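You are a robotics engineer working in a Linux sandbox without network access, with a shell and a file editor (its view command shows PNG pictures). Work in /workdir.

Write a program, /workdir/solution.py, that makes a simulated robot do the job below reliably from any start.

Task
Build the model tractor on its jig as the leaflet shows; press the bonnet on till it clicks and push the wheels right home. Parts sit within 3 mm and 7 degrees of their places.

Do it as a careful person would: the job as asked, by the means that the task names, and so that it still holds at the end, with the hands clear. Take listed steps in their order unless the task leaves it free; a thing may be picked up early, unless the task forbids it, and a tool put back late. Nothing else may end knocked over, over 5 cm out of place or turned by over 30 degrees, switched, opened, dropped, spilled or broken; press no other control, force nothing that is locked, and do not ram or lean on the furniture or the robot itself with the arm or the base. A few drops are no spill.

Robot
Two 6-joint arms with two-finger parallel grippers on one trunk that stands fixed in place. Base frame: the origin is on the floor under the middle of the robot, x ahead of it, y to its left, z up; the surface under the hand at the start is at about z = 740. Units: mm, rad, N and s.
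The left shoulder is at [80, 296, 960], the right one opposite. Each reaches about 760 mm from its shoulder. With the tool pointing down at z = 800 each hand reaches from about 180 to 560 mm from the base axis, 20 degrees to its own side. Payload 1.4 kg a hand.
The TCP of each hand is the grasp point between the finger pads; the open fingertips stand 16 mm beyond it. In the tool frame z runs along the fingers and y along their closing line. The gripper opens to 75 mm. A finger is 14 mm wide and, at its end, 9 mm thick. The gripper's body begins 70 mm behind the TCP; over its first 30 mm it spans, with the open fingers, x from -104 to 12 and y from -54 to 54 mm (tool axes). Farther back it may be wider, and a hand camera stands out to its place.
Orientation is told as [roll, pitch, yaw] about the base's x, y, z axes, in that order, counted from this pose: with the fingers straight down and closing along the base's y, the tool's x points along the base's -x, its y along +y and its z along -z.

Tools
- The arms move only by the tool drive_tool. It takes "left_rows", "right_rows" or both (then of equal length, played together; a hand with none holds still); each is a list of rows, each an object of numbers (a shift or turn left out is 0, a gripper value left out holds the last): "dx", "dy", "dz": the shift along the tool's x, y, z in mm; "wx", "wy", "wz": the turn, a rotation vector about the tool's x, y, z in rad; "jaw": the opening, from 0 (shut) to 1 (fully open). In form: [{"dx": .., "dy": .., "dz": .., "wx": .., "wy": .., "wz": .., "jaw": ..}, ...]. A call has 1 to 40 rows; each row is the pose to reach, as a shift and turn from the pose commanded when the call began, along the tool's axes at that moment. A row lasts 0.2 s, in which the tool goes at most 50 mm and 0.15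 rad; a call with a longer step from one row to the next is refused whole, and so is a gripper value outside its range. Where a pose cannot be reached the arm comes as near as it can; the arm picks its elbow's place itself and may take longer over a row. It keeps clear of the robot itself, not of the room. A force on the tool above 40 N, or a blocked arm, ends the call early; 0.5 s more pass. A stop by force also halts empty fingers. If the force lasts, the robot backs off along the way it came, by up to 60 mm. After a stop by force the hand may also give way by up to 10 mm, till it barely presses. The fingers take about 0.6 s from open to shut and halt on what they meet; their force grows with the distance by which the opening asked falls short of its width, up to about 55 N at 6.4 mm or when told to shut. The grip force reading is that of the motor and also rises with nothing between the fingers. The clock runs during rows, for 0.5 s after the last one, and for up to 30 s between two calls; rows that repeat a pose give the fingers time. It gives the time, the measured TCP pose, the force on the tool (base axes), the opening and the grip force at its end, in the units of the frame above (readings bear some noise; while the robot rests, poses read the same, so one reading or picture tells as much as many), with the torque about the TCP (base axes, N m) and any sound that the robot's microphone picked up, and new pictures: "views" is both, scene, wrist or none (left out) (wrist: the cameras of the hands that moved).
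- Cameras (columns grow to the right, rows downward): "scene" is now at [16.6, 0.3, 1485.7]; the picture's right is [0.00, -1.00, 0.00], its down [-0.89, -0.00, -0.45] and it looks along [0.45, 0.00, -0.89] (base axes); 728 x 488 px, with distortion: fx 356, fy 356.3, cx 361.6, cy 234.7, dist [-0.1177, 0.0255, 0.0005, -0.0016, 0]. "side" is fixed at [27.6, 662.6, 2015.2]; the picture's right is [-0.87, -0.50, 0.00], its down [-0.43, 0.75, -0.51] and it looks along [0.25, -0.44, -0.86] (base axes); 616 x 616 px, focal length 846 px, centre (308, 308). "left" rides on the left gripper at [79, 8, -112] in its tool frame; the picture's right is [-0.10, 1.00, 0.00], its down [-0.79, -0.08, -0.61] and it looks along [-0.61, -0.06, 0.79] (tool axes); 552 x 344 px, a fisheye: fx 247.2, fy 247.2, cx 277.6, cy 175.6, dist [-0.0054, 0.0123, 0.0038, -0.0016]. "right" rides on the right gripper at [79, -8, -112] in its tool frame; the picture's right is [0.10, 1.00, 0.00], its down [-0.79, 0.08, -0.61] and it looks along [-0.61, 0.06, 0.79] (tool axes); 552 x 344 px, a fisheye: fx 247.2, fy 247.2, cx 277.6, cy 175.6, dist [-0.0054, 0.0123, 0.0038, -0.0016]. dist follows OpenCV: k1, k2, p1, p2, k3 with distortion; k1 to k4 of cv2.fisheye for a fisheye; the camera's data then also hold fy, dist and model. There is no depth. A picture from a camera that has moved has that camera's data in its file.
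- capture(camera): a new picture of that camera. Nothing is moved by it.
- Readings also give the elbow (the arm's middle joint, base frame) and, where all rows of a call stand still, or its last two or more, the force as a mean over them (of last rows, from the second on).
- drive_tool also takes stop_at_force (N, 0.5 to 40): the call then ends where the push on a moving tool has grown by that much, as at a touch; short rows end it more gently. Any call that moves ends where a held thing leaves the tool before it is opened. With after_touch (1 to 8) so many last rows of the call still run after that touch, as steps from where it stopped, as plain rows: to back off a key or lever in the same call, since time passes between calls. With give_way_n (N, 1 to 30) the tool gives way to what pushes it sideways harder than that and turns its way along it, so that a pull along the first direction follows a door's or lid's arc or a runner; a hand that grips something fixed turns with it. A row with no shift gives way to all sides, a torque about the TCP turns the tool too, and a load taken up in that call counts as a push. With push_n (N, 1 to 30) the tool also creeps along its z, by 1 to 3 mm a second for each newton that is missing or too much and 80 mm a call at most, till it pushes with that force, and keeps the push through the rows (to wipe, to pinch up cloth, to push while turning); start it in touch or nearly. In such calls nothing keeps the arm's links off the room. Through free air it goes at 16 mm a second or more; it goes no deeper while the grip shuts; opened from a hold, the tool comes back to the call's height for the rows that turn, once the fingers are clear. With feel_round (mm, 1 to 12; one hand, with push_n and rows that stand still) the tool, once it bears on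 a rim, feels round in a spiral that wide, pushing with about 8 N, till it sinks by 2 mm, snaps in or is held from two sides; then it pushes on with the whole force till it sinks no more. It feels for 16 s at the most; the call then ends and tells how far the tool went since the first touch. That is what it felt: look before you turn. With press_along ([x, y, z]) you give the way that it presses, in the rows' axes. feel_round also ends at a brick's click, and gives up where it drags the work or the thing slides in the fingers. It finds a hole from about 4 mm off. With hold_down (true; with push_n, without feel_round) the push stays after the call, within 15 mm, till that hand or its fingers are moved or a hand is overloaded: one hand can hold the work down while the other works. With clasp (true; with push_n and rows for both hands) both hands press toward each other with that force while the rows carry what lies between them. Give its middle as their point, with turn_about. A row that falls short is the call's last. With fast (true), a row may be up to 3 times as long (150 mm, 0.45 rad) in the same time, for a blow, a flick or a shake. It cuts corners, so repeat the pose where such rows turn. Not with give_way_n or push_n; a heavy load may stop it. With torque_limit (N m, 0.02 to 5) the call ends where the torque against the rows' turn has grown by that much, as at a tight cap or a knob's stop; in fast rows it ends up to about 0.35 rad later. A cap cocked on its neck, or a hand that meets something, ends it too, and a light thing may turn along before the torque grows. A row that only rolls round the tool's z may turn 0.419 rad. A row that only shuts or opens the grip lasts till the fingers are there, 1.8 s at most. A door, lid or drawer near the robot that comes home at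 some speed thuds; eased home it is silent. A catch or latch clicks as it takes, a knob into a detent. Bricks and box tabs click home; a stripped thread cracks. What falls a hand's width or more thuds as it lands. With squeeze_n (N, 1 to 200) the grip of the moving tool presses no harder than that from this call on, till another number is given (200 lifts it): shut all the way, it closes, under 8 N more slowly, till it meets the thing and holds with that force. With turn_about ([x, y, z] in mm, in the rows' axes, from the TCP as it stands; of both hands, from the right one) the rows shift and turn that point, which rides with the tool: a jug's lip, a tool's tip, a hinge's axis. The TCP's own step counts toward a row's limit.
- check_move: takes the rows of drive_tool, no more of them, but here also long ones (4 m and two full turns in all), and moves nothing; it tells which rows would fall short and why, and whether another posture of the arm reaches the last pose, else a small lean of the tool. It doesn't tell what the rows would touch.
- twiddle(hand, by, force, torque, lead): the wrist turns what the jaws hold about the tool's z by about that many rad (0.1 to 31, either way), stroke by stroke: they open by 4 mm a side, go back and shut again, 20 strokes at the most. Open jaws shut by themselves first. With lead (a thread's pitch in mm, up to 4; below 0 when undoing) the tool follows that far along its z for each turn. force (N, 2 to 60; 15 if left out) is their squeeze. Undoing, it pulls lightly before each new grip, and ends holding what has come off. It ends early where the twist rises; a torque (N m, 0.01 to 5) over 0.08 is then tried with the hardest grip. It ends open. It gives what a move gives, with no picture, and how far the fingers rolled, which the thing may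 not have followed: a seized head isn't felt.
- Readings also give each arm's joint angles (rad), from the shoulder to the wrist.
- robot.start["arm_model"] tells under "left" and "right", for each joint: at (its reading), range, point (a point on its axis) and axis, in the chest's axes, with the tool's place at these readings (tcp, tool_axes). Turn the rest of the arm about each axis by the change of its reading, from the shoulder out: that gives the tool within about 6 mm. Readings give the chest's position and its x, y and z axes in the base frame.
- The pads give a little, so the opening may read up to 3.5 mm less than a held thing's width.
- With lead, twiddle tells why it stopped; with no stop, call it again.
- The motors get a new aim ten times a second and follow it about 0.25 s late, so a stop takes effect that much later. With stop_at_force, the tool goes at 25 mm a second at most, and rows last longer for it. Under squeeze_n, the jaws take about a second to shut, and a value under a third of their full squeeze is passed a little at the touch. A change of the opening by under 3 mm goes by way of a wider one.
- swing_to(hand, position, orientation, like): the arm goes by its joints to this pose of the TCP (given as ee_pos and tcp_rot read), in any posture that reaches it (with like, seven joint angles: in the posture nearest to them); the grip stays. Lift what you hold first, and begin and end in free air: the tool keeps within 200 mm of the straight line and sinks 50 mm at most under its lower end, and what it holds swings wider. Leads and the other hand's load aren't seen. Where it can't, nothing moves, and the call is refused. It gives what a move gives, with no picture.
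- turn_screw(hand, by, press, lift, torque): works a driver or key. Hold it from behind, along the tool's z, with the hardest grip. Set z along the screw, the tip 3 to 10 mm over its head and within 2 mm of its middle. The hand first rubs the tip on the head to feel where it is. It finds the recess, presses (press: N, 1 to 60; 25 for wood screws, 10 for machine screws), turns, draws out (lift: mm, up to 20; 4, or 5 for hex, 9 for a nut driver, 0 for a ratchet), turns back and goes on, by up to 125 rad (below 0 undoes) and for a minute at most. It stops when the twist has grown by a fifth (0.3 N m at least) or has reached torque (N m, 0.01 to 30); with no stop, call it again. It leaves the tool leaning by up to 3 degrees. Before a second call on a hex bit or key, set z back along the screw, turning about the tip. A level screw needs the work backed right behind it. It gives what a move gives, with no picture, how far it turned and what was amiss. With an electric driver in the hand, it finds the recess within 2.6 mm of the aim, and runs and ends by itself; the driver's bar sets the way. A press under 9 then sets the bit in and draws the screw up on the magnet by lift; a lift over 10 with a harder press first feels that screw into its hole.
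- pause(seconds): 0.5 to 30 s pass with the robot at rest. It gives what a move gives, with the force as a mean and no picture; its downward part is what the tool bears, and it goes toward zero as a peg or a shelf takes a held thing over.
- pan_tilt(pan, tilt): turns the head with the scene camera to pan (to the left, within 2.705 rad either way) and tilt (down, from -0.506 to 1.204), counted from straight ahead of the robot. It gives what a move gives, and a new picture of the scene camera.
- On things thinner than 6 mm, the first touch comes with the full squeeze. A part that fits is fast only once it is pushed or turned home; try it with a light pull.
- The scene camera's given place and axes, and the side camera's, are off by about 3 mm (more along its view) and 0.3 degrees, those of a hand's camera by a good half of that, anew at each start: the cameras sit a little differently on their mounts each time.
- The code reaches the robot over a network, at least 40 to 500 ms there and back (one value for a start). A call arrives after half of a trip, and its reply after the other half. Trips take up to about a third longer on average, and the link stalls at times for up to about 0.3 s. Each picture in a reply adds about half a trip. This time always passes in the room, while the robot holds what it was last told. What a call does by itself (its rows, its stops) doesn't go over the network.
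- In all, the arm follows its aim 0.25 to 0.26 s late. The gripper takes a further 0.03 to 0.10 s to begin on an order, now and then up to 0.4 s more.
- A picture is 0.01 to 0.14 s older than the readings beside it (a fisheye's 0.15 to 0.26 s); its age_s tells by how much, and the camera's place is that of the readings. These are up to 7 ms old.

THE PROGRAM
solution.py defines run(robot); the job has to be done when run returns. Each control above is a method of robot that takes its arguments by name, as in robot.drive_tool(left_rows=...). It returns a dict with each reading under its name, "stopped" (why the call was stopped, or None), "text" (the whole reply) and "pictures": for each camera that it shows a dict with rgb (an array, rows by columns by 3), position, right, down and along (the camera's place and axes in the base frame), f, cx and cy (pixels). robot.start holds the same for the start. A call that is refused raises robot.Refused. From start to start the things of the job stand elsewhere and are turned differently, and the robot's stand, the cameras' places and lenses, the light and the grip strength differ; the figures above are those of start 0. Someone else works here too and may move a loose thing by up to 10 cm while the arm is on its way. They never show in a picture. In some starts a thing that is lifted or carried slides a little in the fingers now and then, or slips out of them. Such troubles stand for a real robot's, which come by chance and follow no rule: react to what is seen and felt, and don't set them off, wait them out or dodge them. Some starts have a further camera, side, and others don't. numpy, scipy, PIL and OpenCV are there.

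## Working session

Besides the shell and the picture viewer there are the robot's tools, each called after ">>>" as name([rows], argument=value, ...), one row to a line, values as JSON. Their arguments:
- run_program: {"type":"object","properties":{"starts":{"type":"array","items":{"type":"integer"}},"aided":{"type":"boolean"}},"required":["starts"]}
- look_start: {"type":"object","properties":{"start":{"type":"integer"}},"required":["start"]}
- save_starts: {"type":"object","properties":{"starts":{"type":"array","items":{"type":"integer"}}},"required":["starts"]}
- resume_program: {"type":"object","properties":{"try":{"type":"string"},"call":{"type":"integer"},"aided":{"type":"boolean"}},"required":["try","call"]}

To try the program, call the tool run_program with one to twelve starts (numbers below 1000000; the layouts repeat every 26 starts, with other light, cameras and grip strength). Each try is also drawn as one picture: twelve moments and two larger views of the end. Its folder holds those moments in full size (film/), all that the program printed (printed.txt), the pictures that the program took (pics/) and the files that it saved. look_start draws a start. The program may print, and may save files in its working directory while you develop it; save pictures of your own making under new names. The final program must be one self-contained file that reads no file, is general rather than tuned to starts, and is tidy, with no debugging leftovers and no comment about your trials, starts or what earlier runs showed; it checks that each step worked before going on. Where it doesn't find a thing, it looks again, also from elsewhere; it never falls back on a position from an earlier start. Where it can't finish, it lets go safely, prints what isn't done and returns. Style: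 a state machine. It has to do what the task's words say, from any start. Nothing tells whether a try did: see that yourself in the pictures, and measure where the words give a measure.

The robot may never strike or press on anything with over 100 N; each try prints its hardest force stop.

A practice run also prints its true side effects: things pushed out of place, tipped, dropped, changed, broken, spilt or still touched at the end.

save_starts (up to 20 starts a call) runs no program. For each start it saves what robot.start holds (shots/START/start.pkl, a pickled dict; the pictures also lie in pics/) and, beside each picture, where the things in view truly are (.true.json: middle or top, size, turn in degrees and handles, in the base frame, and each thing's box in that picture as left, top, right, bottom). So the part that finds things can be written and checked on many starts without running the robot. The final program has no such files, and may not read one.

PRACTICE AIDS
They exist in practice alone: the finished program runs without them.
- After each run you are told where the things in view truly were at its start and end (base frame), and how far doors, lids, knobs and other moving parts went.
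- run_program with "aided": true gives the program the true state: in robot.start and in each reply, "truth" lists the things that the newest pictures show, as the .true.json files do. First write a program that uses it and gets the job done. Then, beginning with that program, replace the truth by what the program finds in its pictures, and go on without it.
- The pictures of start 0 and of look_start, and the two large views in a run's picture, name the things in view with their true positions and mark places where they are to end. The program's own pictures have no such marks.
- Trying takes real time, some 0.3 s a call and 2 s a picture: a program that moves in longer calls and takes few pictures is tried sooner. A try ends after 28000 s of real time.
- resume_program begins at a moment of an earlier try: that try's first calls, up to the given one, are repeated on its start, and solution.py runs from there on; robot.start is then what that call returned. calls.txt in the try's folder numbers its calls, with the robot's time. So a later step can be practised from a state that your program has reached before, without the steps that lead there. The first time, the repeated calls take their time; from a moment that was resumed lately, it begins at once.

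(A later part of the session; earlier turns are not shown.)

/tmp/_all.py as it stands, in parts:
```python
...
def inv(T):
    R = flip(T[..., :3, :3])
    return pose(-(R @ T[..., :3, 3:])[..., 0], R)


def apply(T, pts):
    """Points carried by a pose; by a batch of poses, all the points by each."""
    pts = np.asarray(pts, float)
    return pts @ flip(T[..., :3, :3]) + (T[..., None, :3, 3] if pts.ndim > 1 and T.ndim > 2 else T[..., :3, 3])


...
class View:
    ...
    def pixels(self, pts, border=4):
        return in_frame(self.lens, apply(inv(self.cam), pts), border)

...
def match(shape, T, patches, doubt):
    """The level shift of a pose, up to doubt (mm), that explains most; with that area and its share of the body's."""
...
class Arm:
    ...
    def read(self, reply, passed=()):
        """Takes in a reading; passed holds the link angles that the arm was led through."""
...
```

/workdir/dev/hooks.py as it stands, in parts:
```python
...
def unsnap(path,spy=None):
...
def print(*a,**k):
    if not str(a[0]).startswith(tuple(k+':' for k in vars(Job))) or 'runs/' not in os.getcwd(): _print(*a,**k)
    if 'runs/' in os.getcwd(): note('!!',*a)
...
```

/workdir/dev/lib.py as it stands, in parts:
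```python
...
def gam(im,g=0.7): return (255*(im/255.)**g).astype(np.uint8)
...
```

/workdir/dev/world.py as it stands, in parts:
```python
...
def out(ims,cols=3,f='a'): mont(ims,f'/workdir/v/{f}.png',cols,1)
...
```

```bash
cd /workdir && cat dev/a2.py; grep -n "FAIR_SHARE =" src/*; sed -n 1,148p src/50_sight.py
```

```text
exec(open('/workdir/dev/world.py').read())
# close-ups of the last N views of a snapshot: RUN_startS SNAP N x y z span
job=unsnap(f'/workdir/runs/{sys.argv[1]}/snap_{sys.argv[2]}*.pkl')[0]; c=job.cell
ims=[closeup(v,np.array(sys.argv[4:7],float),float(sys.argv[7]),[],[],px=400,text=str(i)) for i,v in enumerate(c.views[-int(sys.argv[3]):])]
out(ims,4)
src/50_sight.py:122:FAIR_SHARE = 0.35
# ----------------------------------------------------------------------------------------------
# Pictures, and fitting a shape's edges to them. A body is a pair of a shape and its pose.
# ----------------------------------------------------------------------------------------------
MAT_COLOUR = np.array([85.0, 122.0, 158.0])

# With the white balance set by the mat: the ends and the width of each paint's streak of chroma, and its brightness.
PAINTS = {
    'mat': (-0.245 - 0.135j, -0.30 - 0.165j, 0.015, 35, 180),
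    'line': (-0.25 - 0.14j, 0j, 0.015, 120, 300),
    'table': (0.035 + 0.028j, 0.08 + 0.065j, 0.012, 110, 300),
    'floor': (0j, 0.22 + 0.09j, 0.03, 0, 130),
    'wood': (0.1 + 0.07j, 0.3 + 0.2j, 0.03, 18, 200),
    'red': (0.24 + 0.01j, 1.05 + 0.03j, 0.05, 20, 230),
    'yellow': (0.2 + 0.26j, 0.58 + 0.44j, 0.06, 45, 240),
    'green': (-0.04 + 0.085j, -0.19 + 0.01j, 0.03, 16, 130),
    'cream': (-0.02 + 0.03j, 0.16 + 0.16j, 0.03, 55, 240),
    'black': (-0.15 - 0.09j, 0.04 + 0.03j, 0.02, 0, 100),
    'grille': (-0.18 - 0.11j, 0.07 + 0.05j, 0.02, 0, 150),
    'grey': (-0.07 - 0.04j, 0.02 + 0.02j, 0.015, 45, 300),
    'steel': (-0.19 - 0.11j, 0.08 + 0.05j, 0.02, 55, 400),
}
PAINTS['hole'] = PAINTS['robot'] = PAINTS['black']


def likeness(colours, paint):
    """How well colours suit a paint, from 0 to 1."""
    start, end, width, dark, light = PAINTS[paint]
    level = colours.mean(-1) + 10
    along = (colours @ np.exp(2j * np.pi / 3 * np.arange(3)) / (1.5 * level) - start) * abs(end - start) / (end - start)
    off = np.maximum(np.abs(along - np.clip(along.real, 0, abs(end - start))) - width, 0) / (0.012 + 0.9 / level)
    beyond = np.log(level / np.clip(level, dark + 10, light + 10)) / 0.12
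    return np.exp(-0.5 * np.minimum(off ** 2 + beyond ** 2, 50))


def reach_along(bodies, eye, dirs):
    """How far each ray from the eye gets before it meets one of the bodies."""
    reach = np.full(len(dirs), np.inf)
    for shape, T in bodies:
        reach = np.minimum(reach, shape.hits(apply(inv(T), eye), dirs @ T[:3, :3])[0])
    return reach


def in_frame(lens, pts, border):
    """Pixels of points given in camera axes, and whether the picture holds them."""
    uv = lens.project(pts)
    inside = (uv > border).all(-1) & (uv < (lens.width - border, lens.height - border)).all(-1) & (pts[..., 2] > 0)
    return uv, inside & (size(uv - lens.c) < (268 - border if lens.fisheye else 380))


def white_balance(rgb, otherwise):
    mat = rgb[::2, ::2][mat_mask(rgb)[::2, ::2]]
    return MAT_COLOUR / np.median(mat, 0) if len(mat) > 1000 else otherwise


class View:
    """A picture, the pose of its camera, and the bodies of the robot as they were then."""

    def __init__(self, picture, cam, robot, balance, trust=1.0):
        self.rgb, self.lens, self.cam, self.robot = picture['rgb'], Lens(picture), cam, robot
        self.balance, self.trust, self.eye = balance, trust, cam[:3, 3]

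    def pixels(self, pts, border=4):
        return in_frame(self.lens, apply(inv(self.cam), pts), border)

    def sees(self, pts, others):
        d = pts - self.eye
        return self.pixels(pts)[1] & (reach_along([*self.robot, *others], self.eye, unit(d)) > size(d) - 1)

    def colours(self, uv):
        """Balanced colours at a grid of pixels."""
        found = cv2.remap(self.rgb, uv.astype(np.float32), None, cv2.INTER_CUBIC, borderMode=cv2.BORDER_REPLICATE)
        return found * self.balance

    def steps(self, uv, normals, span, sides):
        """Places (px along each normal) and odds of the likeliest steps in colour between the paints of two sides."""
        ts = np.arange(-span - 1.5, span + 1.51, 0.5)
        at, along = uv[:, None] + normals[:, None] * ts[:, None], (normals[:, ::-1] * [0.8, -0.8])[:, None]
        profile = sum(self.colours(at + k * along) for k in (-1, 0, 1)) / 3
        tone = 14 * np.sqrt(profile + 25)
        slope = size(tone[:, 2:] - tone[:, :-2])
        before, here, after = slope[:, 1:-3], slope[:, 2:-2], slope[:, 3:-1]
        places = ts[3:-3] + 0.25 * (before - after) / np.minimum(before - 2 * here + after, -1e-6)
        odds = np.clip((here - 3.5) / 24, 0, 1) * (here > before) * (here >= after)
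        for paints, facing, colours in zip(sides, sides[::-1], (profile[:, :-6], profile[:, 6:])):
            for paint in set(paints) | set(facing) - {''}:
                if paint:
                    mine, beside = paints == paint, (paints == '') & (facing == paint)
                    odds[mine] *= 0.15 + 0.85 * likeness(colours[mine], paint)
                    odds[beside] *= 1 - 0.75 * likeness(colours[beside], paint)
        best = np.argsort(-odds, 1)[:, :4]
        return np.take_along_axis(places, best, 1), np.take_along_axis(odds, best, 1)

    def trace(self, shape, T, others, doubt):
        """For the edges that show: slopes (px) for a nudge of the pose, steps found within doubt (mm), and weights."""
        edges, eye = shape.edges, apply(inv(T), self.eye)
        d = edges.p - eye
        a, b = (edges.n1 * unit(d)).sum(1), (edges.n2 * unit(d)).sum(1)
        some = np.nonzero((a * b < 0) | (edges.sharp & (np.maximum(a, b) < -0.12)))[0]
        some = some[self.sees(apply(T, edges.p[some]), others)]
        some = some[shape.hits(eye, unit(d[some]))[0] > size(d[some]) - 0.8]
        if len(some) < 4:
            return np.zeros((0, 6)), np.zeros((0, 4)), np.zeros((0, 4)), np.zeros(0)
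        pts = apply(T, edges.p[some])
        uv = self.pixels(pts)[0]
        slopes = np.stack([self.pixels(pts + 0.01 * e)[0] - uv for e in np.eye(3)], -1) * 100
        along = np.einsum('nij,nj->ni', slopes, edges.t[some] @ T[:3, :3].T)
        normals = unit(along)[:, ::-1] * [1, -1]
        J = np.einsum('ni,nij->nj', normals, slopes)
        aside = (1.5 * J / (J * J).sum(1, keepdims=True)) @ T[:3, :3]
        sides = [shape.paints_met(eye, d[some] + k * aside) for k in (-1, 1)]
        span = np.clip(np.ceil(doubt * np.median(size(J))), 3, 16)
        weights = np.minimum(size(along) * shape.spacing / 2, 1) * np.where(sides[0] == sides[1], 0.5, 1)
        weights *= np.where((np.array(shape.paints)[edges.solid[some]] == 'steel') & edges.sharp[some], 0.3, 1)
        return np.hstack([J, np.cross(pts - T[:3, 3], J)]), *self.steps(uv, normals, span, sides), weights


def leeway(shift, degrees):
    """The information that stands for so much doubt about a pose."""
    return np.diag(np.r_[np.broadcast_to(shift, 3), deg(np.broadcast_to(degrees, 3))] ** -2.0)


FAIR_SHARE = 0.35
SCATTER = np.random.default_rng(0).normal(size=(24, 6)) * (np.arange(24) > 0)[:, None]


def fit_edges(shape, guess, views, others, prior):
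    """The pose near a guess that suits the views, with its covariance and the share of its edges found."""
    spread = np.linalg.cholesky(np.linalg.inv(prior))
    T, nudges = guess, SCATTER @ spread.T
    wide = 2.5 * (size(spread[:3]).max() + shape.radius * size(spread[3:]).max() / 2)
    for doubt, widths in ((wide, (2.5, 2.0, 1.5, 1.2, 1.0, 1.0)), (0, (1.2, 1.0, 0.8, 0.8))):
        traces = [view.trace(shape, T, others, doubt) for view in views]
        J, places, odds, lengths = map(np.concatenate, zip(*traces))
        weights = np.concatenate([trace[3] * view.trust / (1 + trace[3].sum() / 60)
                                  for view, trace in zip(views, traces)])
        squares = (J[:, :, None] * J[:, None]).reshape(-1, 36)
        for width in widths:
            misses = places - (nudges @ J.T)[..., None]
            near = odds * np.exp(-0.5 * np.minimum((misses / width) ** 2, 50))
            total, off = near.sum(-1), gap(T, guess) - nudges
            share = weights / (total + 0.15) / width ** 2
            H = prior + ((share * total) @ squares).reshape(-1, 6, 6)
            pull = (share * (near * misses).sum(-1)) @ J + off @ prior
            nudges = nudges + 1.3 * np.linalg.solve(H, pull[..., None])[..., 0]
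        best = np.argmax(np.log(total + 0.15) @ weights - ((off @ prior) * off).sum(1) / 2)
        T, nudges = nudged(T, nudges[best]), np.zeros((1, 6))
    return SimpleNamespace(pose=T, doubt=np.linalg.inv(H[0]), length=lengths.sum(),
                           share=(total[0] / (total[0] + 0.15)) @ lengths / (lengths.sum() + 1e-9))
```

```bash
cd /workdir && OMP_NUM_THREADS=1 python3 dev/a2.py 045_start280 0158 8 -146 -72 5 110; for r in runs/04[45]_start*; do echo -n "${r##*/} "; grep 'identify engine' $r/log.txt | awk '{printf "%s %s  ", $4,$5}'; grep '  hover' $r/log.txt | sed 's/.*\] \(0\.[0-9]*\) \(0\.[0-9]*\) bias.*/\1/' | tr '\n' ' '; echo; done
```

```text
044_start270 q0.19 e0.56  q0.27 e0.57  q0.30 e0.59  0.68 0.71 0.72 0.70 0.55 0.65 0.65 0.77 0.62 0.64 0.60 0.71 0.63 
044_start271 q0.43 e0.70  0.62 0.57 0.68 0.53 0.66 0.62 0.73 0.78 0.66 0.70 0.65 0.68 
044_start272 q0.72 e0.52  0.63 0.54 0.67 0.53 0.45 0.50 0.74 0.69 0.51 0.58 0.70 0.61 
044_start273 q0.41 e0.62  0.67 0.66 0.58 0.65 0.56 0.58 0.63 0.76 0.71 0.72 0.60 0.71 0.65 
044_start274 q0.55 e0.54  0.59 0.45 0.61 0.40 0.60 0.44 0.73 0.65 0.71 0.47 0.61 0.58 
044_start275 q0.51 e0.65  0.64 0.67 0.56 0.68 0.60 0.60 0.59 0.73 0.65 0.72 0.62 0.69 0.44 
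044_start276 q0.32 e0.65  0.66 0.64 0.75 0.62 0.57 0.62 0.78 0.75 0.72 0.64 0.69 0.63 
044_start277 q0.49 e0.61  0.63 0.54 0.59 0.59 0.47 0.48 0.69 0.63 0.62 0.46 0.63 0.58 
044_start278 q0.48 e0.54  0.64 0.62 0.70 0.60 0.62 0.52 0.70 0.75 
044_start279 q0.59 e0.67  0.61 0.62 0.69 0.55 0.61 0.55 0.75 0.72 0.57 0.51 0.69 0.65 
045_start280 q0.31 e0.31  q0.43 e0.41  q0.34 e0.39  q0.25 e0.24  q0.37 e0.38  q0.43 e0.45  q0.67 e0.58  0.51 0.38 0.35 0.50 0.62 0.43 0.54 0.46 0.73 0.69 0.63 0.59 0.63 0.60 
045_start281 q0.68 e0.68  0.65 0.58 0.71 0.55 0.50 0.63 0.80 0.72 0.65 0.69 0.70 0.71 
045_start282 q0.56 e0.62  0.59 0.61 0.72 0.71 0.53 0.69 0.62 0.81 0.71 0.74 0.74 0.63 0.70 0.58 
045_start283 q0.62 e0.65  0.68 0.63 0.68 0.54 0.60 0.53 0.75 0.71 0.71 0.62 0.72 0.62 
045_start284 q0.52 e0.59  0.61 0.49 0.66 0.61 0.47 0.48 0.73 0.72 0.67 0.55 0.67 0.68 
045_start285 q0.45 e0.61  0.64 0.53 0.69 0.55 0.49 0.65 0.75 0.71 0.63 0.54 0.67 0.66 
045_start290 q0.50 e0.67  0.67 0.58 0.71 0.58 0.53 0.68 0.79 0.75 0.85 0.61 0.74 0.72 
045_start291 q0.55 e0.70  0.62 0.55 0.71 0.43 0.49 0.61 0.75 0.76 0.77 0.61 0.69 0.69 
045_start292 q0.67 e0.67  0.59 0.66 0.65 0.66 0.66 0.50 0.51 0.56 0.73 0.65 0.66 0.44 0.66 0.58 
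045_start293 q0.57 e0.57  0.60 0.50 0.68 0.58 0.57 0.61 0.73 0.76 0.59 0.55 0.64 0.64 
045_start294 q0.45 e0.62  0.60 0.52 0.62 0.51 0.59 0.53 0.61 0.67 0.53 0.62 0.68 0.60 
045_start304 q0.61 e0.59  0.66 0.60 0.73 0.55 0.51 0.52 0.73 0.65 0.59 0.53 0.64 0.62 
```

View /workdir/v/a.png

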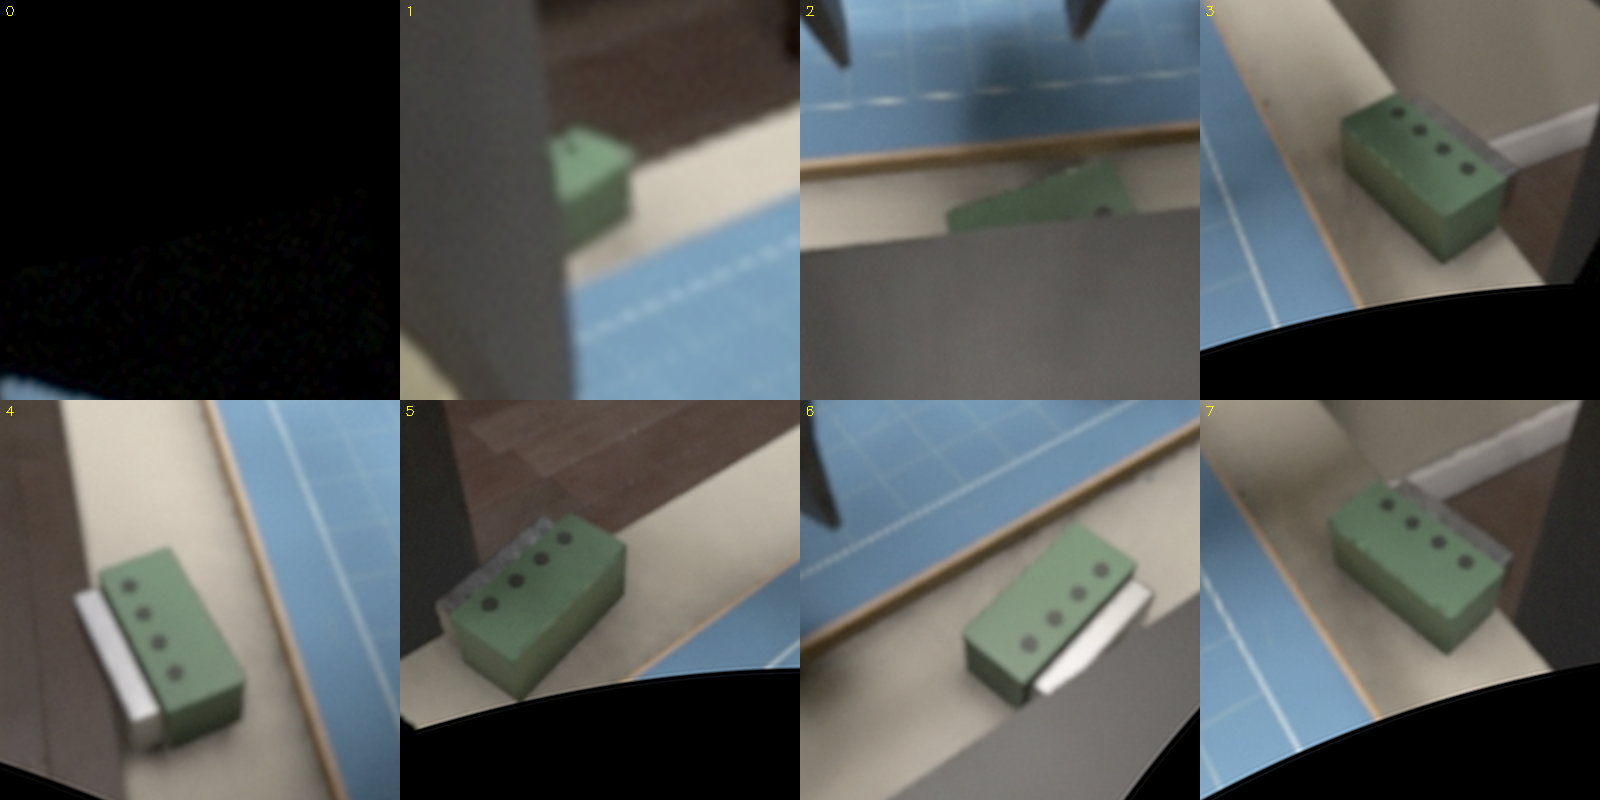

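```bash
cd /workdir && cat src/52_search.py | sed -n 30,193p; sed -n 1,60p src/40_shape.py; grep -n "robot_bodies\|\.robot\b" src/*.py | grep -v 'cell.robot\|self.robot,' | cut -c1-160
```

```text
@lru_cache
def rests(kind):
    """The turns in which a part can lie on level ground, each with the angle that it takes to tip it over."""
    shape, found = SHAPES[kind], []
    hulls = [ConvexHull(v) for v, _ in shape.solids]
    centre = np.average([hull.points.mean(0) for hull in hulls], 0, [hull.volume for hull in hulls])
    for plane in np.unique(ConvexHull(shape.corners).equations.round(3), axis=0):
        down, height = unit(plane[:3]), -plane[:3] @ centre - plane[3]
        R = Rotation.align_vectors([-EZ], [down])[0].as_matrix()
        pts = (shape.corners - centre) @ R.T
        feet = pts[pts[:, 2] < 0.25 - height, :2]
        found.append((np.degrees(np.arctan2(-ConvexHull(feet, qhull_options='QJ').equations[:, 2].max(), height)), R))
    kept = []
    for steadiness, R in sorted(found, key=lambda rest: -rest[0]):
        if steadiness > 3 and all((symmetries(kind)[:, :3, :3] @ other[2] @ R[2]).max() < 0.93 for _, other in kept):
            kept.append((steadiness, R))
    return kept


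@lru_cache
def resting_turns(kind):
    """Poses about the part's middle: each way to rest, turned round the vertical in steps."""
    kept = np.zeros((0, 4, 4))
    for T in np.concatenate([turns_about(EZ, 24) @ pose(R=R) for _, R in rests(kind)]):
        if np.einsum('nij,sij->ns', kept, T @ symmetries(kind)).max(initial=0) < 2 + 2 * np.cos(deg(11)):
            kept = np.concatenate([kept, [T]])
    return kept @ pose(-SHAPES[kind].middle)


class Patch:
    """What a view shows on a level grid: the evidence, from -1 to 1, for something of a given paint."""

    def __init__(self, view, middle, half, step, others):
        self.eye, self.step, (nx, ny) = view.eye, step, np.round(np.broadcast_to(half, 2) / step).astype(int)
        self.pts = middle + step * np.moveaxis(np.mgrid[-nx:nx + 1, -ny:ny + 1, :1][..., 0], 0, -1)
        uv, self.open = view.pixels(self.pts)
        self.like = lru_cache(None)(partial(likeness, cv2.GaussianBlur(view.colours(uv), (0, 0), 0.6)))
        d = self.pts - view.eye
        below = self.pts + d * (self.pts[..., 2:] - TABLE_Z / 2) / np.maximum(-d[..., 2:], 1e-3)
        beyond = beyond_mat(below)
        leaflet = (below[..., 0] > 235) & (np.abs(below[..., 1]) < 260)
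        areas = [('mat', beyond < 10), ('line', beyond < 10), ('table', beyond > -10), ('wood', np.abs(beyond) < 12),
                 ('grey', leaflet), ('floor', leaflet | (below[..., 0] < TABLE_FRONT + 8))]
        self.usual, self.maps = reduce(np.maximum, (self.like(paint) * area for paint, area in areas)), {}
        for body in view.robot:
            self.allow_for(*body, 2 if view.lens.fisheye else 40)
        for body in others:
            self.allow_for(*body)

    def window(self, shape, T, border, more=0):
        """The ranges of cells that a body may cover, and some more, kept off the border."""
        d, eye = apply(T, shape.corners) - self.eye, self.eye - self.pts[0, 0]
        cells = (eye - d * eye[2] / np.minimum(d[:, 2:], -1))[:, :2] / self.step
        lo = np.clip(cells.min(0).astype(int) - more, border, np.array(self.open.shape) - border - 1)
        hi = np.clip(cells.max(0).astype(int) + 2 + more, lo + 1, np.array(self.open.shape) - border)
        return slice(lo[0], hi[0]), slice(lo[1], hi[1])

    def allow_for(self, shape, T, doubt=2):
        """A known body hides the grid where it is nearer, and its paints are no evidence where it is farther."""
        more = int(1 + doubt / self.step)
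        window = self.window(shape, T, 0, more + 1)
        d = self.pts[window] - self.eye
        reach = reach_along([(shape, T)], self.eye, d.reshape(-1, 3)).reshape(d.shape[:2])
        if np.isfinite(reach).any():
            reach = ndimage.minimum_filter(reach, 1 + 2 * more)
            self.open[window] &= reach > 1
            for paint in set(shape.paints):
                self.usual[window] = np.maximum(self.usual[window], self.like(paint)[window] * np.isfinite(reach))
            self.maps = {}

    def evidence(self, paints):
        if paints not in self.maps:
            maps = [(self.like(paint) - self.usual) * self.open for paint in paints]
            self.maps[paints] = np.dstack(maps).astype(np.float32)
        return self.maps[paints]

    def spots(self, kind):
        """Where the paint of a part gathers, most first."""
        evidence = ndimage.grey_opening(np.maximum(self.evidence((MAIN_PAINTS[kind],))[..., 0], 0), 2)
        evidence *= (self.pts[..., 0] < 245) | (np.abs(self.pts[..., 1]) > 260)
        width = 0.4 * SHAPES[kind].radius / self.step
        heaps = ndimage.gaussian_filter(evidence, width)
        tops = (heaps == ndimage.maximum_filter(heaps, int(3 * width))) & (heaps > 0.08)
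        return self.pts[tops][np.argsort(-heaps[tops])]

    def scores(self, shape, T, span):
        """The area (mm2) that a body explains, for each shift by up to span cells; and the area that it shows."""
        window, paints = self.window(shape, T, span), tuple(sorted(set(shape.paints)))
        d = self.pts[window] - self.eye
        met = shape.paints_met(apply(inv(T), self.eye), d.reshape(-1, 3) @ T[:3, :3]).reshape(d.shape[:2])
        evidence = self.evidence(paints)[tuple(slice(side.start - span, side.stop + span) for side in window)]
        scores = cv2.matchTemplate(evidence, (met[..., None] == paints).astype(np.float32), cv2.TM_CCORR)
        return scores * self.step ** 2, ((met != '') & self.open[window]).sum() * self.step ** 2


def match(shape, T, patches, doubt):
    """The level shift of a pose, up to doubt (mm), that explains most; with that area and its share of the body's."""
    step = patches[0].step
    span = int(doubt / step)
    scores, shown = map(sum, zip(*(patch.scores(shape, T, span) for patch in patches)))
    best = np.unravel_index(scores.argmax(), scores.shape)
    return SimpleNamespace(pose=shifted(T, np.r_[np.array(best) - span, 0] * step), area=scores[best],
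                           quality=scores[best] / (shown + 30), shown=shown)


def right_way_up(T, views):
    """A radiator's pose with its plain, darker end as the foot; unchanged where the views do not tell."""
    lighter = 0.0
    for view in views:
        facing = unit(apply(inv(T), view.eye))[1]
        pts = np.array([[(x, 5.85 * np.sign(facing), z) for x in range(-7, 8)] for z in (3, 4.5, 34.9, 36.4)])
        uv, inside = view.pixels(apply(T, pts))
        foot, top = np.log(view.colours(uv).reshape(2, -1).mean(1) + 10)
        lighter += (foot - top) * (abs(facing) > 0.3 and inside.all() and view.trust == 1)
    return T @ spin(EX, 180, (0, 0, SHAPES['radiator'].hi[2])) if lighter > 0.1 * T[2, 2] else T


def recognise(kind, spot, views, others, doubt):
    """The best pose for a part near a spot."""
    shape = SHAPES[kind]
    step = max(shape.radius / 26, min(size(spot - view.eye) / view.lens.f[0] for view in views))
    patches = [Patch(view, spot, 1.7 * shape.radius + doubt, step, others) for view in views]
    props = min([abs(beyond_mat(spot))] + [other.outside(apply(inv(T), spot)) for other, T in others])

    def rated(found, lean, factor=1.0):
        found.lean, upright = lean, found.pose[2, 2] > 0.85
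        found.worth = found.area * factor * (1 - 0.1 * size(lean)) * (1 + upright * step / shape.radius)
        return found

    def tried(T, doubt, lean=0 * EZ):
        return rated(match(shape, set_down(shape, T), patches, doubt), lean)

    def fitted(found, prior, factor):
        fit = fit_edges(shape, found.pose, views, others, prior)
        found = rated(match(shape, fit.pose, patches, 0), found.lean, factor * (0.3 + fit.share))
        found.share = fit.share
        return found

    def best_of(some, count):
        return sorted(some, key=lambda found: -found.worth)[:count]

    def leant(found):
        for _ in range(4):
            about = pose(apply(found.pose, shape.middle))
            found, before = best_of([found] + [
                tried(about @ pose(R=turn(w)) @ inv(about) @ found.pose, 3 * step, found.lean + w * (1, 1, 0))
                for w in np.vstack([np.eye(3), -np.eye(3)]) * deg([10, 10, 6])], 1)[0], found
            if found is before:
                break
        return found

    level = best_of([tried(T, doubt) for T in pose(spot) @ resting_turns(kind)], 12)
    level = [found for i, found in enumerate(level) if all(
        apart(found.pose, other.pose @ symmetries(kind))[1].min() > 20 for other in level[:i])][:4]
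    fits = [fitted(found, leeway((step, step, 0.3), (0.7, 0.7, 6)), 1.0) for found in
            best_of([tried(found.pose, 3 * step) for found in level], 4)]
    if props < shape.radius + doubt:
        fits += [fitted(found, leeway(1.5 * step, 4), 0.95) for found in best_of(map(leant, level), 3)]
    found = best_of(fits, 1)[0]
    if kind == 'radiator':
        found.pose = right_way_up(found.pose, views)
    return found
# ----------------------------------------------------------------------------------------------
# Shapes: unions of painted convex solids, with their edges, surfaces and distance fields
# ----------------------------------------------------------------------------------------------
def box(xs, ys, zs, paint):
    return [(np.array([(x, y, z) for x in xs for y in ys for z in zs], float), paint)]


def pm(half, middle=0.0):
    return middle - half, middle + half


def rod(axis, middle, radius, ends, paint, sides=20):
    """A cylinder (or cone, with two radii) along axis 0, 1 or 2; middle gives the two other coordinates."""
    a = (np.arange(sides) + 0.5) * 2 * np.pi / sides
    radii = np.broadcast_to(radius, 2) * (1 + 3.3 / sides ** 2)
    rings = [np.insert(middle + r * np.stack([np.cos(a), np.sin(a)], 1), axis, end, 1) for r, end in zip(radii, ends)]
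    return [(np.vstack(rings), paint)]


def prism(axis, outline, ends, paint):
    return [(np.vstack([np.insert(np.array(outline, float), axis, end, 1) for end in ends]), paint)]


def loft(sections, paint):
    """Solids between neighbouring sections, each a list of points."""
    return [(np.array([*a, *b], float), paint) for a, b in zip(sections, sections[1:])]


def pocket(x, y, half_x, half_y, wall, zs, paint):
    """Four walls round an opening."""
    walls = []
    for s in (-1, 1):
        walls += box((x + s * half_x, x + s * (half_x + wall)), pm(half_y + wall, y), zs, paint)
        walls += box(pm(half_x, x), (y + s * half_y, y + s * (half_y + wall)), zs, paint)
    return walls


def moved(solids, T):
    return [(apply(T, v), paint) for v, paint in solids]


def both_sides(solids, axis=0):
    return solids + [(v * (1 - 2 * np.eye(3)[axis]), paint) for v, paint in solids]


class Shape:
    def __init__(self, solids, spacing=1.6):
        self.solids, self.spacing = solids, spacing
        self.paints = [paint for _, paint in solids]
        self.verts = np.vstack([v for v, _ in solids])
        self.lo, self.hi = self.verts.min(0), self.verts.max(0)
        self.middle = (self.lo + self.hi) / 2
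        self.radius = np.linalg.norm(self.verts - self.middle, axis=1).max()
        planes, self.creases, self.faces, first = [], [], [], 0
        for i, (v, _) in enumerate(solids):
            hull = ConvexHull(v)
            same = np.abs(hull.equations[:, None] - hull.equations).max(-1) < 1e-4
            face = same.argmax(1)
            planes.append(hull.equations[np.unique(face)])
            for t, others in enumerate(hull.neighbors):
src/50_sight.py:59:        self.rgb, self.lens, self.cam, self.robot = picture['rgb'], Lens(picture), cam, robot
src/52_search.py:76:        for body in view.robot:
src/65_cell.py:99:    def robot_bodies(self, *arms):
src/65_cell.py:161:        with suppress(self.robot.Refused):
src/65_cell.py:179:                note('  SHORT', self.robot.last['text'].split('(', 1)[1][:110])
src/65_cell.py:285:        return View(picture, cam, self.robot_bodies(*self.arms), self.balances[camera], trust)
src/65_cell.py:344:            bodies = hidden_by + self.robot_bodies(self.other(arm))
src/68_survey.py:55:        view.cam, view.eye, view.robot, view.trust = arm.read_mount, arm.read_mount[:3, 3], [(PALM, pose())], 1.0
```

```bash
cd /workdir && sed -n 60,179p src/40_shape.py; tail -32 src/45_models.py
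```

```text
            for t, others in enumerate(hull.neighbors):
                for o in others[(others > t) & (face[others] != face[t])]:
                    a, b = np.intersect1d(hull.simplices[t], hull.simplices[o]) + first
                    self.creases.append((a, b, hull.equations[t, :3], hull.equations[o, :3], i))
            for f in np.unique(face):
                n, ring = hull.equations[f, :3], np.unique(hull.simplices[face == f])
                d = v[ring] - v[ring].mean(0)
                self.faces.append((ring[np.argsort(angle_about(n, d[0], d))] + first, n, i))
            first += len(v)
        self.starts = np.cumsum([0] + [len(p) for p in planes[:-1]])
        self.planes = np.vstack(planes).astype(np.float32)

    def depths(self, pts):
        """How far each point lies outside each solid."""
        return np.maximum.reduceat(self.planes[:, :3] @ pts.T.astype(np.float32) + self.planes[:, 3:], self.starts).T

    def hits(self, eye, dirs):
        """For rays from one point: the multiple of each direction at which it enters the shape, and the solid."""
        reach, solid = np.full(len(dirs), np.inf), np.zeros(len(dirs), int)
        u = unit(dirs)
        off = self.middle - eye
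        close = np.nonzero(off @ off - (u @ off) ** 2 < self.radius ** 2)[0]
        out = (self.planes[:, :3] @ eye + self.planes[:, 3]).astype(np.float32)[:, None]
        for i in range(0, len(close), 1500):
            some = close[i:i + 1500]
            rate = self.planes[:, :3] @ dirs[some].T.astype(np.float32)
            rate[np.abs(rate) < 1e-9] = 1e-9
            t = -out / rate
            enter = np.maximum.reduceat(np.where(rate < 0, t, -np.inf), self.starts)
            leave = np.minimum.reduceat(np.where(rate > 0, t, np.inf), self.starts)
            enter[(enter > leave) | (enter < 0)] = np.inf
            reach[some], solid[some] = enter.min(0), enter.argmin(0)
        return reach, solid

    def paints_met(self, eye, dirs):
        reach, solid = self.hits(eye, dirs)
        return np.where(np.isfinite(reach), np.array(self.paints)[solid], '')

    @cached_property
    def edges(self):
        """Points on the edges that can show: place, direction, the two faces' normals, sharpness and solid."""
        rows = []
        for a, b, n1, n2, i in self.creases:
            count = max(1, round(size(self.verts[a] - self.verts[b]) / self.spacing))
            rows += [(a, b, i, (k + 0.5) / count, *n1, *n2) for k in range(count)]
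        rows = np.array(rows)
        (a, b, solid), share, n1, n2 = rows[:, :3].T.astype(int), rows[:, 3:4], rows[:, 4:7], rows[:, 7:]
        p = self.verts[a] * (1 - share) + self.verts[b] * share
        kind = np.unique(self.paints, return_inverse=True)[1]
        cosine = (n1 * n2).sum(1, keepdims=True)
        over1, over2 = unit(n1 - cosine * n2), unit(n2 - cosine * n1)
        beside = [self.depths(p + 0.3 * d - 0.15 * n) for d, n in ((over1, n2), (over2, n1))]
        alike = (kind[solid][:, None] == kind) & (solid[:, None] != np.arange(len(kind)))
        seam = (beside[0] < 0) & alike, (beside[1] < 0) & alike
        covered = (self.depths(p + 0.25 * unit(n1 + n2)) < 0).any(1)
        buried = (self.depths(p + 0.1 * (n1 - over1)) < 0).any(1) & (self.depths(p + 0.1 * (n2 - over2)) < 0).any(1)
        keep = ~buried & (covered | ~(seam[0].any(1) | seam[1].any(1)))
        return SimpleNamespace(p=p[keep], t=unit(self.verts[b] - self.verts[a])[keep], n1=n1[keep], n2=n2[keep],
                               sharp=cosine[keep, 0] < 0.75, solid=solid[keep], ends=(a[keep], b[keep], share[keep]))

    @cached_property
    def corners(self):
        return self.verts[ConvexHull(self.verts).vertices]

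    @cached_property
    def skin(self):
        """Points spread over the outer surface."""
        pts = [self.verts]
        step = max(3.0, self.radius / 12)
        for a, b, *_ in self.creases:
            pts.append(np.linspace(self.verts[a], self.verts[b], 2 + int(size(self.verts[a] - self.verts[b]) / step)))
        for ring, _, _ in self.faces:
            rim, middle = self.verts[ring], self.verts[ring].mean(0)
            rim = np.vstack([np.linspace(a, b, 2 + int(size(a - b) / step)) for a, b in zip(rim, np.roll(rim, 1, 0))])
            pts += [middle + k * (rim - middle) for k in np.arange(0, 1, step / np.abs(rim - middle).max())]
        pts = np.vstack(pts)
        pts = pts[np.unique(np.round(pts / step), axis=0, return_index=True)[1]]
        return pts[self.depths(pts).min(1) > -0.5]

    @property
    def few_points(self):
        return self.skin[::len(self.skin) // 25]

    @cached_property
    def sparse_skin(self):
        return np.vstack([self.corners, self.skin[np.unique(np.round(self.skin / 40), axis=0, return_index=True)[1]]])

    @cached_property
    def field(self):
        step = max(1.0, self.radius / 60)
        origin = self.lo - FIELD_RANGE
        count = np.ceil((self.hi - self.lo + 2 * FIELD_RANGE) / step).astype(int) + 1
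        depth = np.full(count, 9.0, np.float32)
        for (v, _), planes in zip(self.solids, np.split(self.planes, self.starts[1:])):
            lo, hi = (np.round((c - origin) / step).astype(int) for c in (v.min(0) - 3 * step, v.max(0) + 4 * step))
            x, y, z = np.ix_(*[(origin[i] + step * np.arange(lo[i], hi[i])).astype(np.float32) for i in range(3)])
            d = reduce(np.maximum, (a * x + b * y + c * z + e for a, b, c, e in planes))
            part = depth[lo[0]:hi[0], lo[1]:hi[1], lo[2]:hi[2]]
            np.minimum(part, d, out=part)
        outer = ndimage.distance_transform_edt(depth > 0.6 * step) * step
        return origin, step, np.where(depth < 2 * step, depth, outer).astype(np.float32)

    def outside(self, pts):
        """Distance of points (in the shape's frame) from the box round it."""
        return size(np.maximum(np.maximum(self.lo - pts, pts - self.hi), 0))

    def nearness(self, poses, pts, limit):
        """For each pose of a set of points, its least distance from the shape, up to a limit."""
        origin, step, values = self.field
        M = (np.dstack([poses[:, :3, :3], poses[:, :3, 3] - self.middle]) / step).astype(np.float32)
        at = M @ np.vstack([pts.T, np.ones(len(pts))]).astype(np.float32)
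        half = ((self.hi - self.middle + limit) / step).astype(np.float32)
        i, j = np.nonzero((np.abs(at[:, 0]) < half[0]) & (np.abs(at[:, 1]) < half[1]) & (np.abs(at[:, 2]) < half[2]))
        least = np.full(len(poses), limit)
        if len(i):
            cells = at[i, :, j] + (self.middle - origin) / step
            d = ndimage.map_coordinates(values, cells.T, order=1, mode='nearest')
            first = np.nonzero(np.diff(i, prepend=-1))[0]
            least[i[first]] = np.minimum(np.minimum.reduceat(d, first), limit)
        return least
    'chassis': CHASSIS,
    'radiator': Shape(box(pm(11.9), pm(5.85), (0, 39.4), 'black') + box(pm(10.4), pm(5.87), (7, 38), 'grille')),
    'engine': Shape(box(pm(10.9), pm(23.8), (0, 21.2), 'green') + box(pm(7.7), pm(21), (21.2, 30.2), 'steel')
                    + [solid for y in (-15, -5, 5, 15) for solid in rod(0, (y, 15), 2, pm(10.92), 'black', 8)]),
    'bonnet': Shape(bonnet_solids(), 2),
    'exhaust': Shape(rod(2, (0, 0), 2.75, (0, 9.7), 'black', 12) + rod(2, (0, 0), 5.8, (9.7, 33.4), 'steel', 16)
                     + rod(2, (0, 0), 2.35, (33.4, 51.7), 'black', 12), 1.2),
    'seat': Shape(box(pm(6.85), pm(6.85), (0, 15.3), 'black') + box(pm(13.55), (-12.3, 11.7), (15.3, 18.3), 'yellow')
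                  + prism(0, [(-13.7, 18.3), (-9.4, 18.3), (-14.5, 36.5), (-9.4, 36.7)], pm(13.3), 'yellow')),
    'steering wheel': Shape(steering_solids()),
    'mudguard': Shape(mudguard_solids()),
    'front wheel': Shape(wheel_solids(23.5, 5.75, 15.3, 7.3, 6.45, 3.1)),
    'rear wheel': Shape(wheel_solids(41.35, 10.05, 26.7, 7.5, 10.9, 4.1), 2.5),
}

FINGER_SOLIDS = loft([[(x, y, z) for x in (back, 5.9) for y in (inner, outer)] for z, back, inner, outer in (
    (14.5, -5.4, -0.1, 2.4), (2.4, -17, 0, 4.25), (-17.6, -34.2, 1.1, 8.9), (-34.6, -50, 2.2, 16.7),
    (-55.6, -76, 4.1, 24.5), (-64, -76, 4.1, 24.5))], 'robot')
PALM_SOLIDS = (box((-104, 8), pm(42), (-100, -63), 'robot') + rod(2, (-44, 0), 30, (-200, -100), 'robot', 8)
               + box((-102, -70), pm(30), (-114, -100), 'robot'))
FINGER = Shape(FINGER_SOLIDS + box((-102, -76), (4, 25), (-64, -54), 'robot'), 2.5)
FINGER_BACK = np.linspace([(-5.4, 0, 14.5), (-5.4, 2.4, 14.5)], [(-106, 4, -49), (-106, 25, -49)], 9).reshape(-1, 3)
PALM = Shape(PALM_SOLIDS)
FINGER_HULL = Shape([(np.vstack([FINGER.corners, box(pm(7), (0, 9), (-20, 16), '')[0][0]]), 'robot')])
PALM_HULL = Shape(PALM_SOLIDS + box((-10, 80), pm(13), (-127, -115), 'robot')
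                  + moved(box(pm(12), pm(21), (-23, 1), 'robot'), spin(EY, -37.7, (79, 0, -112))))
LIMB = Shape([(46 * unit(box(pm(1), pm(1), pm(1), '')[0][0].tolist() + [*np.eye(3), *-np.eye(3)]), 'robot')])


def finger_poses(tool, opening):
    finger = pose(np.multiply.outer(opening, EY / 2))
    return [tool @ finger, tool @ MIRROR_Y @ finger]
```

```bash
cd /workdir && cat > dev/d5.py <<'EOF'
exec(open('/workdir/dev/world.py').read())
job=unsnap('/workdir/runs/045_start280/snap_0158*.pkl')[0]; c=job.cell
ims=[]
for v in [c.views[i] for i in (-7,-6,-4,-3,-2,-1)]:
    im=gam(v.rgb[:,:,::-1].copy(),0.6)
    for (x,z),col in (((160,870),(0,255,0)),):
        pts=apply(inv(c.board),np.array([(x,y,z) for y in range(-420,421,4)]+[(xx,s*420,z) for xx in range(-160,161,4) for s in (-1,1)],float))
        uv,ok=v.pixels(pts)
        for p in uv[ok]: cv2.circle(im,(int(p[0]),int(p[1])),1,col,-1)
    ims.append(im); print(apply(c.board,v.eye))
out(ims,3)
EOF
OMP_NUM_THREADS=1 python3 dev/d5.py
```

```text
[ 504.1 -185.6  962.2]
[141.3  39.4 908.4]
[200.6 -99.7 931.3]
[306.4 -36.3 883.7]
[151.3  82.4 908.7]
[275.9 104.9 891.9]
```

View /workdir/v/a.png

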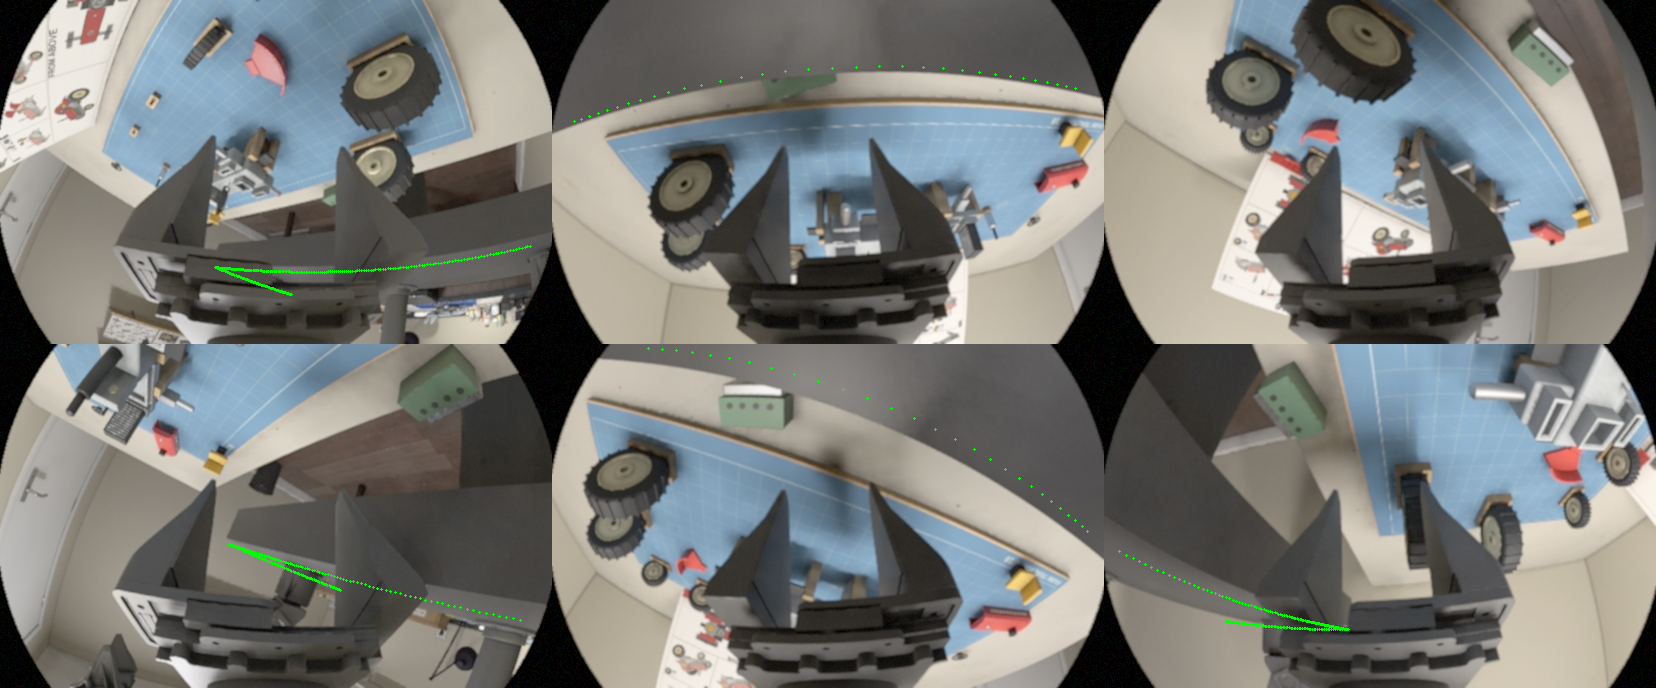

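```bash
cd /workdir && cat > dev/d6.py <<'EOF'
import re,glob,sys
for f in sorted(sum([glob.glob(f'/workdir/runs/{g}_start*/log.txt') for g in sys.argv[1:]],[])):
    L=open(f).read().split('\n'); st=name=''; o=[]
    for l in L:
        m=re.match(r'\[\d+\] (\w+) ?(.*)',l)
        if m: st,name=m.groups()
        if name=='front wheel, left':
            if l.startswith('  width'): w=l.split()[3]
            if l.startswith('  plan'): arm=l.split('/')[-1][0]
            m=re.match(r'  pressed (\d+) \[(\S+) (\S+) (\S+)\|.*\] (\S+) (\S+) \[.*base \((\S+) \S+ \S+\|\S+ (\S+)',l)
            if m: o.append('p%s(z%s b%s r%s)'%(m.group(2),m.group(4),m.group(6),m.group(8)))
        m=re.match(r'  seating front wheel, left \[(\S+)',l)
        if m: o.append(st[:3]+m.group(1))
    if o and min(float(x[3:]) for x in o if x[0]!='p')<-1.2: print(f.split('/')[-2],arm,w,*o)
EOF
python3 dev/d6.py 037 038 039 044 045
```

```text
037_start159 l 11.9 p-2.4(z-0.1 b0.42 r0.0) p-2.1(z-0.3 b0.42 r0.0) p-0.0(z-0.2 b0.40 r-0.1) rel-3.2 che-3.2 p0.3(z-1.0 b0.52 r-0.0) rel-2.1 ins-0.5
037_start174 r 47.0 p-1.0(z0.4 b0.51 r0.0) p-0.1(z-0.8 b0.53 r-0.0) rel-0.4 ins-2.4 che-1.7 ins-2.5 che-2.1 ins-1.9
038_start185 l 11.9 p0.1(z-0.1 b0.52 r-0.0) rel-1.6 ins-1.9
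038_start207 r 47.0 p-0.4(z-0.2 b0.59 r-0.1) rel-0.3 ins-1.3
038_start211 l 11.9 p-0.0(z0.1 b0.58 r-0.0) rel-1.6 ins-1.8
044_start277 r 47.0 p-0.3(z-1.9 b0.38 r-0.1) rel-2.0 ins-2.0
044_start279 l 47.0 p-8.3(z0.1 b0.50 r-0.2) p-7.8(z0.4 b0.49 r-0.1) p-7.3(z0.4 b0.50 r-0.1) rel-6.5 che-3.7 p-0.3(z0.8 b0.55 r0.2) rel-0.4 ins-0.8 ins-0.9
045_start290 l 47.0 p-1.3(z-1.4 b0.55 r-0.3) p-0.5(z-0.7 b0.59 r-0.1) rel-1.6 ins-1.7
```

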